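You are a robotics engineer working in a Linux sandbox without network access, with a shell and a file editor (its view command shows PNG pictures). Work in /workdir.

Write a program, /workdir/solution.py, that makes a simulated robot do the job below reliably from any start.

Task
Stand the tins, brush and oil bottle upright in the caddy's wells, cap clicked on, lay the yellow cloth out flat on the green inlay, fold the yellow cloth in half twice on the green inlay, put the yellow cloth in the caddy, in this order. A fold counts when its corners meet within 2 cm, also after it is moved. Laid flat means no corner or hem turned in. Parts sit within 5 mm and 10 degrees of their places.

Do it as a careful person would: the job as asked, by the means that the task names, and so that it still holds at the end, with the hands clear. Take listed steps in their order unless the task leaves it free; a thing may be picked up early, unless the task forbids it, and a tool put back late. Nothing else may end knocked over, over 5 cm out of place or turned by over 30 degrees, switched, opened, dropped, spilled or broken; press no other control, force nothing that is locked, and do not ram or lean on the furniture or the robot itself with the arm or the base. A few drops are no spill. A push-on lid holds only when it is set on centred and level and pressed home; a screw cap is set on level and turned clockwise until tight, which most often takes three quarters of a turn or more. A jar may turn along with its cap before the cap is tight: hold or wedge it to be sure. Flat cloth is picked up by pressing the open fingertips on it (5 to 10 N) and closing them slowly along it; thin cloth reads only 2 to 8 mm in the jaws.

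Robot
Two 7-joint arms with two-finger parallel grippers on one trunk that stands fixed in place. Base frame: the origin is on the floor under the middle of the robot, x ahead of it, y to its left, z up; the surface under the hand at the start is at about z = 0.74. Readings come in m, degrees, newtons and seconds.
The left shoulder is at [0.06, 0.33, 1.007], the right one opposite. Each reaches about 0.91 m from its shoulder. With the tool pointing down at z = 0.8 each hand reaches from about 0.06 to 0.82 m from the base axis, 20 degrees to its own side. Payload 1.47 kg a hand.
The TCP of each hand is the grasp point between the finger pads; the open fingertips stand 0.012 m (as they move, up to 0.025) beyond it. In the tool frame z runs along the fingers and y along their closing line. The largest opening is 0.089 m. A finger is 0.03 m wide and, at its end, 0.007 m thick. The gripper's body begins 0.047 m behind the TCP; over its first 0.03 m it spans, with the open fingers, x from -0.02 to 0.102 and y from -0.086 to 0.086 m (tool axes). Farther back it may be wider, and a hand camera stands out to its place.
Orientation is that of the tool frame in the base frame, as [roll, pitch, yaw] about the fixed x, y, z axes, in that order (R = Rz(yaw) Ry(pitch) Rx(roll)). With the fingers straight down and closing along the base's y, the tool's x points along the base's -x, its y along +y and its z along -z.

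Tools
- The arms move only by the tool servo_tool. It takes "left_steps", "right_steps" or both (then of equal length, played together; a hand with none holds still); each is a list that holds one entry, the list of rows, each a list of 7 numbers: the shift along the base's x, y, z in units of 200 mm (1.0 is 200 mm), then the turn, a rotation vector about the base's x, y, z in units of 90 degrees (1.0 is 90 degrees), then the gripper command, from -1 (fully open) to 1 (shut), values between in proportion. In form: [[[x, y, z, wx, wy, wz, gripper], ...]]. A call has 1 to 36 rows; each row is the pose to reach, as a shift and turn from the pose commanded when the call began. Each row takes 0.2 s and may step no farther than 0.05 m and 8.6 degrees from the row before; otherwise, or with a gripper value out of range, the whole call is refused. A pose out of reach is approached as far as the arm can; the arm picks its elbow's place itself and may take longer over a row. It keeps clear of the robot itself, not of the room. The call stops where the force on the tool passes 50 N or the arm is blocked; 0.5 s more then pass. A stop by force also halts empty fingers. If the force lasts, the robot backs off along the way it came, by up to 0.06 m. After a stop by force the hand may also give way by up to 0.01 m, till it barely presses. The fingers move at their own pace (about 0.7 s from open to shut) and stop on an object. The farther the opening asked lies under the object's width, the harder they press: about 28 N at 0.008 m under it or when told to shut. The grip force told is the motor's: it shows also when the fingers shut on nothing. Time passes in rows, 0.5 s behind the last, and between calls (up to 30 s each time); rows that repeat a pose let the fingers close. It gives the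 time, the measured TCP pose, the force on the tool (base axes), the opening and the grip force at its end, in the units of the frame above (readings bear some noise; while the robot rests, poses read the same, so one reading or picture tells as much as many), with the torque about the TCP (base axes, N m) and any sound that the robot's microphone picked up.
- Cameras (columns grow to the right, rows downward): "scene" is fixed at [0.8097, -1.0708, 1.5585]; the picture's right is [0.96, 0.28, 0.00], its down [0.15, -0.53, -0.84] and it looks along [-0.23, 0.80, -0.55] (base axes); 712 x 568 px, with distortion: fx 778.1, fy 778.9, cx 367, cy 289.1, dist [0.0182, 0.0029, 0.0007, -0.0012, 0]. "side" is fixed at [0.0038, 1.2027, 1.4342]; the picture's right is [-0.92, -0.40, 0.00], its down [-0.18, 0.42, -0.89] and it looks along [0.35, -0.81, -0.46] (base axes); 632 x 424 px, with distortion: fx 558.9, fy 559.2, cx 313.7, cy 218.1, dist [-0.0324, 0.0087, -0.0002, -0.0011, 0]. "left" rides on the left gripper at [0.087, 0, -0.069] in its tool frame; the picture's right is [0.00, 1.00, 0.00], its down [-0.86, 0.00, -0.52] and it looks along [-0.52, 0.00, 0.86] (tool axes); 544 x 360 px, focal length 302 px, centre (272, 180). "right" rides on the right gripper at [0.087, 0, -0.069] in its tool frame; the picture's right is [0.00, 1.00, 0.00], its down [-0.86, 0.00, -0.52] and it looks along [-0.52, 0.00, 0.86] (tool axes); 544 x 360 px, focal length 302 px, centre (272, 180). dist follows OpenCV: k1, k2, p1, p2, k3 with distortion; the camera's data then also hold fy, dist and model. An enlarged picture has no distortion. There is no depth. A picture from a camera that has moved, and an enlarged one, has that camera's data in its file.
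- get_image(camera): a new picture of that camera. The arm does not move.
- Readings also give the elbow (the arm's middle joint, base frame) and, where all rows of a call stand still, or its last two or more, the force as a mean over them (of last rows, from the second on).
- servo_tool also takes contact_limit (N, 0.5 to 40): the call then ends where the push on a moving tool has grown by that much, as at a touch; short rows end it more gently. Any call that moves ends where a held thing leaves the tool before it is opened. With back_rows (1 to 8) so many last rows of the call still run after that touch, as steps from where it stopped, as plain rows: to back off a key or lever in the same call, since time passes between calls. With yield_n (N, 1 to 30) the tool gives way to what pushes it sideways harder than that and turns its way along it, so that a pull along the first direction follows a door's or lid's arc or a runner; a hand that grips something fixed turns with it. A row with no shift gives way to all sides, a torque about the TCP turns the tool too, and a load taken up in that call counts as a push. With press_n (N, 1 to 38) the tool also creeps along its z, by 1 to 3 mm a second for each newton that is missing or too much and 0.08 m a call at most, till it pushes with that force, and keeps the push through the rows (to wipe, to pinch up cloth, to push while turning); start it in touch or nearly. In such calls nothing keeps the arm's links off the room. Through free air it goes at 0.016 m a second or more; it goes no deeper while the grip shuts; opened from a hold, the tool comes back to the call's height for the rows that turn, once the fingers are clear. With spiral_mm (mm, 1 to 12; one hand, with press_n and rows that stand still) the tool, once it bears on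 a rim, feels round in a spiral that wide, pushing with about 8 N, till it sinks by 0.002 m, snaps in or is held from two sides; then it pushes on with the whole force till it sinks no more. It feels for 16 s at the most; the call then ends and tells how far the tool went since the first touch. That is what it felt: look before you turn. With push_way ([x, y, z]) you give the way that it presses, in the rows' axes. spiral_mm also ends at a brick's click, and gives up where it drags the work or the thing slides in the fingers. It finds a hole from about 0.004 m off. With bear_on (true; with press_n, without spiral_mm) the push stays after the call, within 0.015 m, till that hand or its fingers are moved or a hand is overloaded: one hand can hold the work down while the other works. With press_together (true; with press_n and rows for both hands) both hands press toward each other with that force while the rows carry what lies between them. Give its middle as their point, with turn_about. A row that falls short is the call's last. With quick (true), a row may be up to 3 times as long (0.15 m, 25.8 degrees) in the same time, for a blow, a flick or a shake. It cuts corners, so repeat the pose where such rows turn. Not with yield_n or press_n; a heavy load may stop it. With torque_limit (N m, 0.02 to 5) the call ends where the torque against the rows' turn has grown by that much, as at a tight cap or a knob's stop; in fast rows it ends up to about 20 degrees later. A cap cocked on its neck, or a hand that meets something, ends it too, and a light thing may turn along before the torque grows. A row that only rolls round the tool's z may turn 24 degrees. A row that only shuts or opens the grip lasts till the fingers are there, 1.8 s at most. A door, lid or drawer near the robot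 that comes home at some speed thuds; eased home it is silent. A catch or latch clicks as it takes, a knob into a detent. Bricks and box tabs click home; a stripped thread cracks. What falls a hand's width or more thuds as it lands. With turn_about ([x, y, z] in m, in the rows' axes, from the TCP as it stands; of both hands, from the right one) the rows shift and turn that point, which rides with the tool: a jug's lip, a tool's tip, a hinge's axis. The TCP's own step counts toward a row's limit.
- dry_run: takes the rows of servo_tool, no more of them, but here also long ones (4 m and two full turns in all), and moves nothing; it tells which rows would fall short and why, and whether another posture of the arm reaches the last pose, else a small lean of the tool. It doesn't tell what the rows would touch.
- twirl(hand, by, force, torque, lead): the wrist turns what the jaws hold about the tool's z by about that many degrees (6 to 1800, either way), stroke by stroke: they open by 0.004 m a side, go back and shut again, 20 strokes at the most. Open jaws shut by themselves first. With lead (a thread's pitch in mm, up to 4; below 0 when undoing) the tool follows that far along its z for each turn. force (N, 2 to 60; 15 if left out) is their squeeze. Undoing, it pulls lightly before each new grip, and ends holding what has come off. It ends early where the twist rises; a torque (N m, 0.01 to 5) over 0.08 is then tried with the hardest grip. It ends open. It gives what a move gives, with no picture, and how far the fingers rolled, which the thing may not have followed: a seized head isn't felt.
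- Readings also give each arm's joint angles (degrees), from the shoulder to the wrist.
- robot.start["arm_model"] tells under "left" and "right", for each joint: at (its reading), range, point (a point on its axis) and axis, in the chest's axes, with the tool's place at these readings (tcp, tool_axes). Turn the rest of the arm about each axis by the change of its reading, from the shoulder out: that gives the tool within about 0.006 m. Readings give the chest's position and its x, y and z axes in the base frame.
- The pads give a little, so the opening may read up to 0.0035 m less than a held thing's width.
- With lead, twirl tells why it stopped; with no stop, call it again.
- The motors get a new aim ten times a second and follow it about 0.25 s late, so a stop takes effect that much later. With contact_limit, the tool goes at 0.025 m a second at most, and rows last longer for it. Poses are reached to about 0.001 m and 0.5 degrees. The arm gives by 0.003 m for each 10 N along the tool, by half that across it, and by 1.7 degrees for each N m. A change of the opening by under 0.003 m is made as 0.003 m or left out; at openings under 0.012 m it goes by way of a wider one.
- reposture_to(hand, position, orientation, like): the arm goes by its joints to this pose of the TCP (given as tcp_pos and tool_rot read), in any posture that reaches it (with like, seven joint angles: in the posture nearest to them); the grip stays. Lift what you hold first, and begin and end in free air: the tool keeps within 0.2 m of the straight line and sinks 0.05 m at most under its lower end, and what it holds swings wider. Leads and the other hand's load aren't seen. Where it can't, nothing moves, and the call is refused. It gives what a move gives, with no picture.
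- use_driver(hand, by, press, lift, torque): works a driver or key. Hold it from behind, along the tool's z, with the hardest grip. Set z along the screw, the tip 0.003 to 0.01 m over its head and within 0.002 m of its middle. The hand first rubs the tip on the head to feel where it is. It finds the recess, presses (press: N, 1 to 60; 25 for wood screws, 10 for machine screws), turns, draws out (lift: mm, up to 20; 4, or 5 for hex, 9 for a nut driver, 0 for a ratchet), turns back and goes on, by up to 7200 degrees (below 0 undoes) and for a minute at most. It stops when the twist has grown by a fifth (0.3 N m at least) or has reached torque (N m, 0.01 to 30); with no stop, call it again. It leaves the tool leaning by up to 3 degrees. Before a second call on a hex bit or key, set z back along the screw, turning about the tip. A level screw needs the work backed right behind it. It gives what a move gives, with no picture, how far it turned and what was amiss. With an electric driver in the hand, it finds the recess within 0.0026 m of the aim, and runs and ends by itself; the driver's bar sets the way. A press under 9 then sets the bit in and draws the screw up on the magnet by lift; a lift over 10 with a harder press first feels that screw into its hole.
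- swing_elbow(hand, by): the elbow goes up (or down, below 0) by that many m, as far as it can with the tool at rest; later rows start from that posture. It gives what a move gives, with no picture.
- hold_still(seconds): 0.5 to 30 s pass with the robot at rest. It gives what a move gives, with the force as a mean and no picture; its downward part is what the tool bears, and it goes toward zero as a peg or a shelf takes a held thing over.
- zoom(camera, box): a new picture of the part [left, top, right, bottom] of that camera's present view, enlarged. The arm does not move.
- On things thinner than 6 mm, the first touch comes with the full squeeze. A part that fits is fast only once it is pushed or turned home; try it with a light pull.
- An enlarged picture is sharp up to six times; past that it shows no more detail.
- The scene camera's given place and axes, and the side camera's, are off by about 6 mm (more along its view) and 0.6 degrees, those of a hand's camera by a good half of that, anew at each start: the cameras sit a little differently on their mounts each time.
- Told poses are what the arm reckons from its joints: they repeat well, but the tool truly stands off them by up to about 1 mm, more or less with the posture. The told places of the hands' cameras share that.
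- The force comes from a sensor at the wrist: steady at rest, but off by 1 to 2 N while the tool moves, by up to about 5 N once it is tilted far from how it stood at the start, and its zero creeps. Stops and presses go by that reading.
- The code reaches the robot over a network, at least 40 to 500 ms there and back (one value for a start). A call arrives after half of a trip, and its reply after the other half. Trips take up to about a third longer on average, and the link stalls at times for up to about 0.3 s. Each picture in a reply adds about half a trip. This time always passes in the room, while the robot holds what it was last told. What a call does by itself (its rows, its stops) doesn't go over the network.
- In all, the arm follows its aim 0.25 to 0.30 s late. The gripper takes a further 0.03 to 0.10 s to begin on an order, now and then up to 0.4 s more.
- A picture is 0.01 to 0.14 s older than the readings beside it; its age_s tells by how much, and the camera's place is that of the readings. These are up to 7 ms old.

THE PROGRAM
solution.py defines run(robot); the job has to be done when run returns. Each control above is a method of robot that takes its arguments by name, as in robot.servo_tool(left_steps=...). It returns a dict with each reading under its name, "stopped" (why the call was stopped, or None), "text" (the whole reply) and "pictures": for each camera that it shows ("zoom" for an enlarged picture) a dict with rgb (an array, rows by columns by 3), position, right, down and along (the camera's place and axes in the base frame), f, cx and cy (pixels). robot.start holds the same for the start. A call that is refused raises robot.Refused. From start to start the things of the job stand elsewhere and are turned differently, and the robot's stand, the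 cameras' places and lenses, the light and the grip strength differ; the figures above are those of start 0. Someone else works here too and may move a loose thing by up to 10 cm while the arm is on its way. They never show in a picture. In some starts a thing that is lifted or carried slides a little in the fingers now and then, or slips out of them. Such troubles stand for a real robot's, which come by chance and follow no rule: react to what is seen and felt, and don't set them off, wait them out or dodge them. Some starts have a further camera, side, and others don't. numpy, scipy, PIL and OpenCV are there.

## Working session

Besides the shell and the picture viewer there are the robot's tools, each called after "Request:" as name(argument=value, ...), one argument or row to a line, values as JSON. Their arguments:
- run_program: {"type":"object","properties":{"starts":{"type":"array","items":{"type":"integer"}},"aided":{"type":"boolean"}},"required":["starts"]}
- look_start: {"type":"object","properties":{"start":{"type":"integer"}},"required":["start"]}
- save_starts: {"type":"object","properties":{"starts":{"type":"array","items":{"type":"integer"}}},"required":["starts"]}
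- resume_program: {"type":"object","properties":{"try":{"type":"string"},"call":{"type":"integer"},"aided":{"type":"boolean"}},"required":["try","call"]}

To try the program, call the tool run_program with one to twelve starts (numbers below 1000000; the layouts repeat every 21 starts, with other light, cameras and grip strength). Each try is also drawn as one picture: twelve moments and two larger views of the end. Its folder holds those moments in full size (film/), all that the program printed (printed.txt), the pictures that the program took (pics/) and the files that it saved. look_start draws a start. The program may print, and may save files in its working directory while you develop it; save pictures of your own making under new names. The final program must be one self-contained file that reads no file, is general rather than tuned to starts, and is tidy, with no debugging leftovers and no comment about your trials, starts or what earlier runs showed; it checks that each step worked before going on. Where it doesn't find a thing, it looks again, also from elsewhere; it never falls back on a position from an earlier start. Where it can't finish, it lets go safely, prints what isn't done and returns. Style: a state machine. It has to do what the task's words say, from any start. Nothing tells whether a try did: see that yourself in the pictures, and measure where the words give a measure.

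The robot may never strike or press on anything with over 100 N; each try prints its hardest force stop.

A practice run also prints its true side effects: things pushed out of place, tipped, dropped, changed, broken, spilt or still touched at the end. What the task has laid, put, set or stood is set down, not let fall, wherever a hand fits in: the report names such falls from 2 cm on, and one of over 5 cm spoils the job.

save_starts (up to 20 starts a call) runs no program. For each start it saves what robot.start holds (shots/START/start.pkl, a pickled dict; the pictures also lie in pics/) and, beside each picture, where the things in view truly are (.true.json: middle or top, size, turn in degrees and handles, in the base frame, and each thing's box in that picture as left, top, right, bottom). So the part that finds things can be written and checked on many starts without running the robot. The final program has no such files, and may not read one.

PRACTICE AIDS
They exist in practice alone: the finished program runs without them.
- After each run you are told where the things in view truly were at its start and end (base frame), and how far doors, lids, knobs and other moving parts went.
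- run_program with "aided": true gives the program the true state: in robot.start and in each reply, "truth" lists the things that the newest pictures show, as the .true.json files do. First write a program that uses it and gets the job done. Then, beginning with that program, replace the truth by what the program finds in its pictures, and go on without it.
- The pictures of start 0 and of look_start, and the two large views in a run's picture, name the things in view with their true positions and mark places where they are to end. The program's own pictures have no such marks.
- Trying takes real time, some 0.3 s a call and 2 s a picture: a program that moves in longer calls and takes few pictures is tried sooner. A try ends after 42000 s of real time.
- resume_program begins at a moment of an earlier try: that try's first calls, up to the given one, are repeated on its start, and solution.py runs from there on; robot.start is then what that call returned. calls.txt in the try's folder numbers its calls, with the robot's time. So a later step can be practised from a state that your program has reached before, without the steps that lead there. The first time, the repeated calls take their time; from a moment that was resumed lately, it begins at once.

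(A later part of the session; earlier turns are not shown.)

View /tmp/a.png

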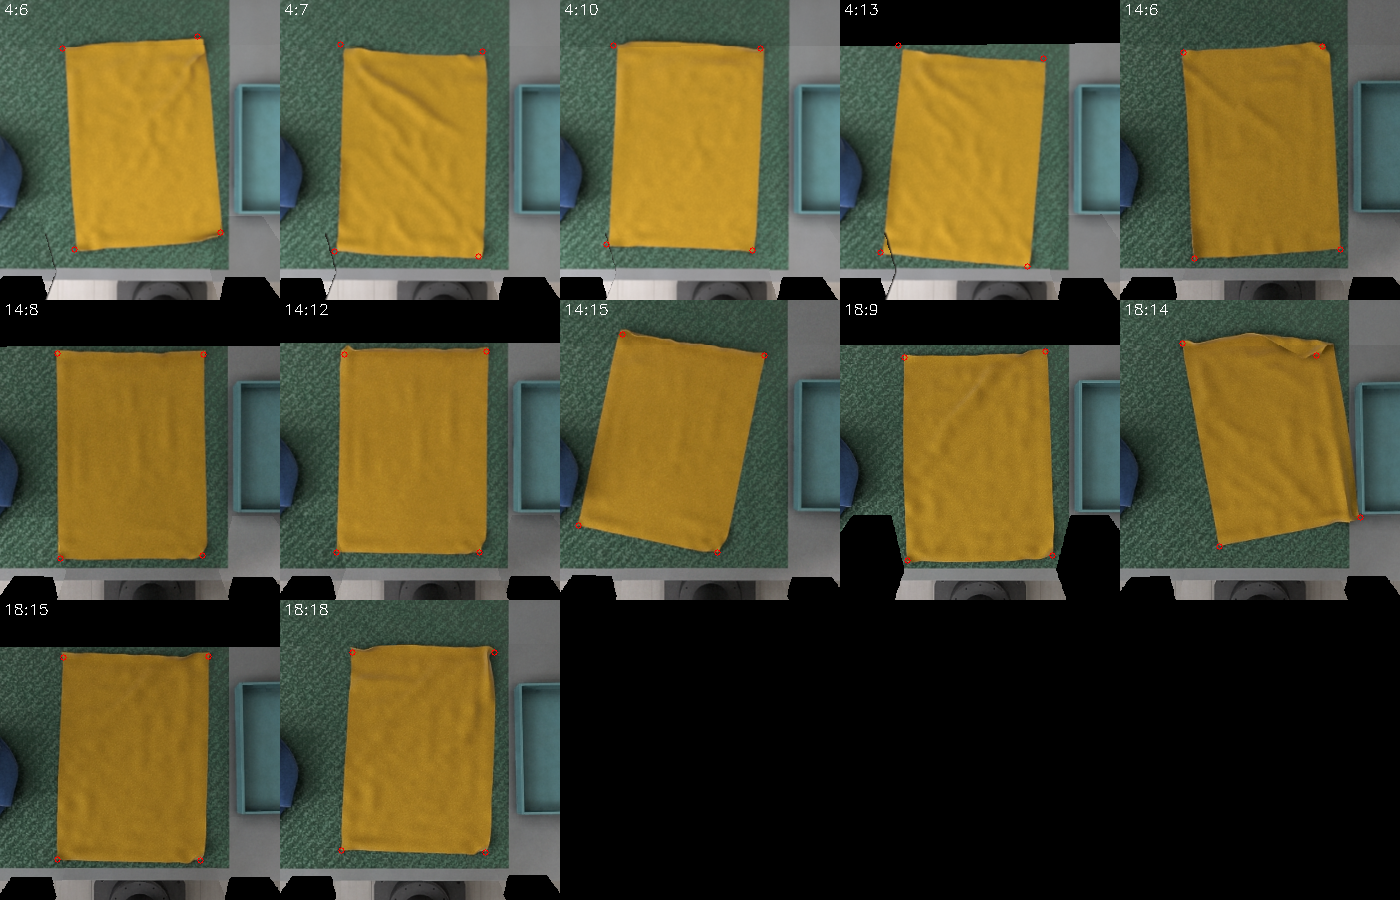

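```bash
cd /workdir; wc -l src/*.py; cat dev/mk.sh; cat dev/full.py; ls dev | tr '\n' ' '
```

```text
   334 src/10_motion.py
   209 src/20_camera.py
    80 src/30_edges.py
   158 src/40_shapes.py
   150 src/50_room.py
   115 src/55_scout.py
   116 src/60_grips.py
   252 src/65_stower.py
   183 src/70_cloth.py
   233 src/75_pincher.py
   284 src/80_folder.py
   190 src/90_job.py
  2304 total
#!/bin/bash
cd /workdir; cat src/*.py dev/debug.py "$@" > solution.py; python3 -c "import ast;ast.parse(open('solution.py').read())"
class Lab(Job):
    LIMIT=7200
    def look_at_cloth(self):
        if _time.time()-_T0>self.LIMIT: print('time up'); return None
        return Job.look_at_cloth(self)
def run(robot):
    truth0(robot); J=Lab(robot); J.run(); print('rounds',J.rounds,int(_time.time()-_T0))
a.png b.png base0.py cloth1.py corr10.pkl corr14.pkl corr17.pkl corr2.pkl corr6.pkl crn.py debug.py e1.py e2.py e3.py e4.py e5.py e6.py e7.py e8.py e9.py env.py fitcaddy.py flow.py full.py jobs.txt kv.py l1.py l2.py l3.py l4.py l5.py l6.py l7.py l8.py lab0.py lab1.py lab2.py ld.py lf.py lg.py lh.py li.py lq.py ls.py m1.py m10.py m11.py m12.py m13.py m14.py m15.py m16.py m17.py m2.py m3.py m4.py m5.py m6.py m7.py m8.py m9.py ma.py mb.py mc.py md.py mk.sh old_folder.py old_folder2.py pl1.py res.sh sheet.py sheets.py shots.py src_ctx4 t1.py t10.py t11.py t12.py t13.py t14.py t15.py t2.py t3.py t4.py t5.py t6.py t7.py t8.out t8.py t9.py tops.py truth.py variant.txt 
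```

```bash
cd /workdir; cat src/80_folder.py
```

```text
# ----------------------------------------------------------------------------
# Spreading, smoothing and folding the cloth, and putting it away
# ----------------------------------------------------------------------------

class Folder(Pincher):
    OFFS = (0, 15, -15, 30, -30, 45, -45, 60, -60, 75, -75)
    HIGH = 0.44
    ASLANT = ((0.09, -0.09, 0.47), (0.07, -0.1, 0.4), (0.17, -0.02, 0.19), (0.28, 0.07, 0.05), (0.32, 0.1, 0.02))

    def __init__(self, scout):
        super().__init__(scout)
        self.missed = []
        self.crosswise = self.turned_over = False

    # Spreading

    @staticmethod
    def corner_pinch(corner, toward):
        """A pinch in a corner that closes square to its side that leads toward another corner."""
        inward = unit(corner.sides.sum(0))
        along, other = sorted(corner.sides, key=lambda side: -side @ unit(toward - corner.tip))
        if corner.sharp > 0.4 and abs(along @ other) < 0.35:
            return Pinch(corner.tip + 0.015 * along + 0.012 * other, azimuth(across(along)), 0.046)
        return Pinch(corner.tip + 0.022 * inward, azimuth(inward), 0.046)

    def corner_pairs(self, sheet):
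        """Corners for the left and the right hand, best the cloth's own that end a whole short side: [(score, a, b)]."""
        options = []
        corners = [c for c in sheet.corners if c.tip[0] > self.inlay.near - 0.02]
        for a, b in itertools.permutations(corners, 2):
            span, line = norm(a.tip - b.tip), unit(a.tip - b.tip)
            if span > 0.12 and abs(wrap(90 - azimuth(line))) < 115:
                between = b.tip + np.linspace(0.15, 0.85, 8)[:, None] * span * line
                edge = ramp(np.mean([sheet.off_outline(p) for p in between]), 0.018, 0.008) * max(a.sharp, b.sharp)
                ahead = ramp(-(sheet.middle - a.tip) @ across(line), 0.0, 0.05) * ramp(line[1], 0.3, 0.8)
                whole = max(4 * ramp(abs(span - SHORT + 0.002), 0.02, 0.01), 2.5 * ramp(abs(span - LONG), 0.02, 0.01),
                            1.5 * ramp(abs(span - 0.285), 0.07, 0.035))
                score = (1.5 * (a.sharp + b.sharp) + 5 * min(span, 0.3) + edge * (1.5 + 1.2 * ahead + whole)
                         - 2 * (span > LONG + 0.025) - 4 * (self.crosswise and span > 0.35)
                         - sum(0.8 for p in self.missed for c in (a, b) if norm(p - c.tip) < 0.04))
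                options.append((score, a, b))
        return sorted(options, key=lambda o: -o[0])

    def take_corners(self, sheet, xy):
        """Pinches the cloth at the best two corners that can be reached and lifted; None if it isn't held."""
        pairs, options = self.corner_pairs(sheet), []
        for score, a, b in pairs[:30]:
            if len(options) < 8:
                pinches = {"left": self.corner_pinch(a, b.tip), "right": self.corner_pinch(b, a.tip)}
                options += [(score - 0.4 * cost, hold, a, b) for cost, hold in self.holds_for(pinches, xy, self.HIGH, self.OFFS)]
        for score, hold, a, b in sorted(options, key=lambda o: -o[0]):
            if self.approach(hold.poses, hold.lifting(xy, self.HIGH)):
                log('   choose', round(score, 2), round(pairs[0][0], 2), round(hold.line), [(c.tip.round(3).tolist(), round(c.sharp, 2)) for c in (a, b)])  #DBG
                self.missed += [a.tip, b.tip]
                if self.pinch(hold.poses, 7):
                    return hold
                self.missed = self.missed[:-2] + [c.tip for h, c in zip(HANDS, (a, b)) if not self.holds(h)]
                self.set_down()
                return None
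        self.fetch(sheet)
        return None

    def fetch(self, sheet):
        """Draws the cloth toward the near middle of the lane with one hand, so that other corners come in reach."""
        inlay = self.inlay
        goal = np.array([inlay.near + 0.15, inlay.middle(SHORT)])
        inner = sheet.border[::25] + 0.03 * np.array([unit(sheet.middle - p) for p in sheet.border[::25]])
        spots = [p for p in inner if p[0] > inlay.near + 0.01 and all(norm(p - other) > 0.04 for other in self.missed)]
        by = goal - sheet.middle if norm(goal - sheet.middle) > 0.05 else np.array([0.1, 0.0])
        for spot, hand in itertools.product(sorted(spots, key=lambda p: -p @ by)[:12], HANDS):
            for _, q in self.stances(hand, Pinch(spot, azimuth(by), 0.05), 0, self.OFFS)[:1]:
                end = np.maximum(spot + by, (inlay.near + 0.04, inlay.right + 0.04))
                there = {hand: by_tip(hand, at(end, self.room.table + 0.06), q[3], q[4:6])}
                self.scout.park(*HANDS)
                if self.approach({hand: q}, [there]):
                    self.missed.append(spot)
                    if self.pinch({hand: q}, 9, lift=0.05):
                        self.carry([there], step=0.03)
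                    return self.set_down([hand])
        raise Trouble("no part of the cloth can be reached")

    def drape(self, hold, y, low, end):
        """Lowers the hanging cloth before the table's edge and draws it along the line y onto the inlay,
        as far as x = end or until nothing trails."""
        near = self.inlay.near
        limit = near + 0.2
        while limit < near + LONG + 0.03 and self.wrists_clear(hold.at((limit + 0.005, y), 0.003)):
            limit += 0.005
        before, last = near - 0.06, min(near + LONG - 0.012, limit - 0.03)
        end = min(end, last)
        log('   DRAPE', round(end - near, 3), round(limit - near, 3))  #DBG
        self.carry([hold.at((before, y), self.HIGH)] + [hold.at((before, y), low)] * 3)
        self.carry([hold.at((before + share * (end - before), y), height)
                    for share, height in ((0.35, 0.6 * low), (0.75, 0.045), (0.95, 0.025))], step=0.03)
        while end < last and self.trails():
            end = min(end + 0.06, last)
            self.carry([hold.at((end - 0.015, y), 0.025)], step=0.02)
        self.carry([self.lowered(hold.at((end, y), 0.0), 0.004)], step=0.02)
        logcloth2(self, 'laid')  #DBG
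        self.let_go(HANDS, self.room.table + 0.003, (min(0.04, limit - end), 0))
        self.missed = []

    def spread(self, sheet):
        """Lifts the cloth by two corners, pulls it taut and lays it out."""
        arms, inlay = self.arms, self.inlay
        aloft = np.array([inlay.near + 0.06, inlay.middle(SHORT)])
        hold = self.take_corners(sheet, aloft)
        if hold is None:
            return
        self.turned_over = (sheet.middle - hold.middle) @ heading(hold.line - 90) > 0.05
        self.carry(hold.lifting(aloft, self.HIGH))
        arms.move({h: [moved(arms.pose(h), (0, SIDE[h] * max(0.02, 0.48 - hold.span) / 2, 0))] for h in HANDS},
                  step=0.02, contact_limit=3)
        hold = Hold({h: arms.pose(h) for h in HANDS}, self.room.table)
        log('   TAUT', round(hold.span, 4), arms.force('left'), arms.force('right'))  #DBG
        low, length = (0.3, LONG) if sheet.nearly_open and abs(hold.span - 0.265) < 0.035 else (0.16, 0.23)
        y = inlay.middle(min(hold.span, LONG - 0.03) + 0.025)
        self.crosswise, hold.span = hold.span > 0.34, min(hold.span - 0.005, 0.33)
        hold.straighten((inlay.near + 0.1, y), 0.1)
        self.carry([hold.at((aloft[0], y), self.HIGH)])
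        self.drape(hold, y, low, inlay.near + length)

    def peel(self, hand, q):
        """Pinches lightly, anew if need be, until the jaws have the top layer alone; failing that, more layers."""
        for opening, force, thickest in ((0.03, 4, 0.003), (0.027, 4, 0.003), (0.034, 3, 0.003), (0.04, 7, 0.02)):
            if self.pinch({hand: moved(q, opening=opening)}, force, lift=0.012) and self.arms.width(hand) < thickest:
                return True
            self.arms.shift(hand, opening=0.03)
        return False

    def shake_out(self, sheet):
        """Lifts the cloth by the top layer at one corner, so that its folds fall open, and lays it out aslant.
        As only one hand has it, it stays over the table."""
        inlay, table = self.inlay, self.room.table
        y = inlay.middle(SHORT)
        self.scout.park(*HANDS)
        self.crosswise = self.turned_over = False
        for corner in sorted(sheet.corners, key=lambda c: norm(c.tip - (inlay.near, inlay.right))
                             + sum(norm(p - c.tip) < 0.04 for p in self.missed)):
            inward = unit(corner.sides.sum(0))
            pinch = Pinch(corner.tip + 0.038 * inward, azimuth(inward), 0.04)
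            for hand in sorted(HANDS, key=lambda h: -SIDE[h] * y) * int(pinch.point[0] > inlay.near):
                tips = [at(pinch.point, table + 0.2)] + [(inlay.near + ahead, y + SIDE[hand] * aside, table + height)
                                                        for ahead, aside, height in self.ASLANT]
                for _, q in self.stances(hand, pinch, 0, self.OFFS)[:2]:
                    way = [{hand: by_tip(hand, np.array(tip), q[3])} for tip in tips]
                    if self.approach({hand: q}, way):
                        self.missed.append(corner.tip)
                        if self.peel(hand, q):
                            self.carry(way[:2])
                            self.carry(way[2:] + [self.lowered(way[-1], 0.004)], step=0.03)
                            self.let_go([hand], table + 0.003, 0.025 * unit((1, SIDE[hand])))
                            self.missed = []
                        return
        self.fetch(sheet)

    # Smoothing

    def draw(self, spots, ways, force):
        """Presses the shut fingertips on the cloth at spots and slides them by ways, both given by hand."""
        arms, table, ends = self.arms, self.room.table, {}
        for h in HANDS:
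            out = outward(h, spots[h])
            ends[h] = resting(h, by_tip(h, at(spots[h] + ways[h], table), out + wrap(azimuth(ways[h]) - out, 180)), table)
        poses = {h: moved(ends[h], at(-ways[h], 0)) for h in HANDS}
        if self.approach(poses, [ends]):
            reading = self.press(poses, force)
            arms.move({h: [moved(arms.pose(h), at(ways[h], 0))] * 2 for h in HANDS},
                      step=max(0.002, norm(ways["left"]) / 10), press_n=reading, push_way=DOWN)
            arms.move({h: [moved(arms.pose(h), 0.04 * UP)] for h in HANDS})

    def settle(self, sheet):
        """Presses the two far corners down, and draws the cloth by them till all of it is on the inlay."""
        near, right, left = self.inlay.overhang(sheet.border)
        spots = {h: sheet.border[np.argmax(sheet.border @ (1, SIDE[h]))] - (0.011, 0.014 * SIDE[h]) for h in HANDS}
        room_ahead = min(farthest(h, spot[1]) - spot[0] for h, spot in spots.items())
        by = np.array([min(0.07 if near > 0.018 else max(near + 0.006, 0.004), room_ahead + 0.006),
                       max(right + 0.004, 0) - max(left + 0.004, 0)])
        log('   SETTLE', by.round(4))  #DBG
        if by[0] > 0:
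            self.draw(spots, {h: by for h in HANDS}, 6)

    def square(self, sheet):
        """Pulls the shorter diagonal of the flat cloth out, so that its corners stand square."""
        spots = {"left": sheet.point(0.94, 0.94), "right": sheet.point(0.06, 0.06)}
        if sheet.skew > 0:
            spots = {"left": sheet.point(0.06, 0.94), "right": sheet.point(0.94, 0.06)}
        pull = unit(spots["left"] - spots["right"]) * (0.0055 + abs(sheet.skew) / 1.1)
        log('   SQUARE', round(sheet.skew * 1000, 1))  #DBG
        self.draw(spots, {h: SIDE[h] * pull / 2 for h in HANDS}, 7)

    # Folding

    def take_line(self, left, right, opening, force, xy, height):
        """Pinches up the cloth at two points and lifts it to over xy, so that it hangs in halves
        from the line through them. None if it isn't held."""
        way = azimuth(across(left - right))
        pinches = {"left": Pinch(left, way, opening), "right": Pinch(right, way, opening)}
        for _, hold in self.holds_for(pinches, xy, height):
            if self.approach(hold.poses, hold.lifting(xy, height)):
                log('   FOLD line', round(hold.line, 1), hold.middle.round(4), round(hold.span, 4))  #DBG
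                if not self.pinch(hold.poses, force):
                    return self.set_down()
                logcloth2(self, 'pinched')  #DBG
                self.carry([hold.at(hold.middle, height, hold.line)] + hold.lifting(xy, height)[1:], step=0.025)
                return hold
        raise Trouble("the line to be folded along cannot be reached")

    def fold_first(self, sheet):
        """Folds the cloth across its length and draws it over the table's edge onto the inlay, the fold ahead."""
        near, y = self.inlay.near, self.inlay.middle(SHORT)
        left, right = (sheet.point(0, aside) + unit(sheet.point(1, aside) - sheet.point(0, aside))
                       * ((LONG + sheet.length(aside)) / 4 + 0.002) for aside in (1, 0))
        inset = 0.018 * unit(left - right)
        hold = self.take_line(left - inset, right + inset, 0.044, 7, np.array([near - 0.06, y]), 0.214)
        if hold:
            self.carry([hold.at((near - 0.06, y), 0.124)] * 3, step=0.025)
            way = [hold.at((near + x, y), height) for x, height in ((0.037, 0.074), (0.164, 0.025), (0.214, 0.015))]
            self.carry(way + [self.lowered(way[-1], 0.008)], step=0.02)
            self.let_go(HANDS, self.room.table + 0.012, (0.02, 0))

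    def fold_second(self, sheet):
        """Folds the cloth across its width in the same way. The fold is left round, to be taken by later."""
        near, y = self.inlay.near, self.inlay.right + 0.23
        far_end, near_end = sheet.point(1, 0.51), sheet.point(0, 0.51)
        line = unit(far_end - near_end)
        hold = self.take_line(far_end - 0.04 * line, near_end + 0.018 * line, 0.07, 10, np.array([near - 0.01, y]), 0.16)
        if hold:
            for height in (0.16, 0.05):
                self.carry([hold.at((near - 0.09, y), height, back=15)] * 2, step=0.025)
            way = [hold.at((near + x, y), height, back=15) for x, height in ((0.01, 0.036), (0.094, 0.025), (0.145, 0.02))]
            self.carry(way + [self.lowered(way[-1], 0.008)], step=0.02)
            logcloth2(self, 'laid')  #DBG
            self.let_go(HANDS, self.room.table + 0.01)

    # Putting it away

    def view_tray(self):
        view = self.scout.view_of("right", self.room.caddy.tray(), 0.36)
        if view is None:
            raise Trouble("the right hand cannot look into the tray")
        return view

    def towing(self, start, way):
        """The way from a point into the tray for a cloth that trails toward `way`: [(tip, turn of the cloth)]."""
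        caddy = self.room.caddy
        gate, end, inward = caddy.point(0, 0.15)[:2], caddy.point(0, -0.028)[:2], heading(caddy.yaw - 90)
        a, b, c, d = start, start - 0.07 * way, gate - 0.65 * norm(gate - start) * inward, gate
        t = np.linspace(0, 1, 21)[1:, None]
        path = np.vstack([(1 - t) ** 3 * a + 3 * t * (1 - t) ** 2 * b + 3 * t ** 2 * (1 - t) * c + t ** 3 * d,
                          np.linspace(gate, end, 13)[1:]])
        found, trail = [], way
        for last, point in zip([start, *path], path):
            trail = unit(last + 0.07 * trail - point)
            height = np.interp((end - point) @ inward, (0, 0.004, 0.028, 0.09, 0.18, 0.25), (0.016, 0.025, 0.06, 0.07, 0.06, 0.025))
            found.append((at(point, self.room.table + height), wrap(azimuth(trail) - azimuth(way))))
        return found

    def stow(self, sheet):
        """Takes the folded cloth by the middle of its last fold and tows it over the caddy's side into the tray."""
        spine, way = sheet.spine
        pinch = Pinch(spine + 0.0125 * way, azimuth(way), 0.045)
        path = self.towing(spine + 0.035 * way, way)
        for _, q in self.stances("right", pinch, path[-1][1])[:6]:
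            stations = [{"right": by_tip("right", tip, q[3] + turn, (1 - k / len(path)) * q[4:6])} for k, (tip, turn) in enumerate(path)]
            if self.approach({"right": q}, stations[2::3] + stations[-1:]):
                if not self.pinch({"right": q}, 10, {"right": way}, 0.012):
                    return self.set_down(["right"])
                logcloth2(self, 'laid')  #DBG
                self.carry(stations, step=0.02)
                logcloth2(self, 'laid')  #DBG
                return self.let_go(["right"], self.room.caddy.tray()[2] + 0.01)
        raise Trouble("the folded cloth cannot be reached")

    def in_tray(self):
        """The cloth as it is seen in the caddy, if all of it lies in the tray."""
        caddy, view = self.room.caddy, self.view_tray()
        plan = Plan(caddy.top[:2] - 0.25, caddy.top[:2] + 0.3, 0.001)
        sheet = Sheet.find([view], plan, caddy.tray()[2] + 0.004)
        logsheet(self, sheet, [view], 'tray')  #DBG
        inner = sheet and sheet.middle + 0.95 * (sheet.border - sheet.middle)
        return sheet if sheet and sheet.whole and all(caddy.over_tray(at(p, 0)) for p in inner[::10]) else None
```

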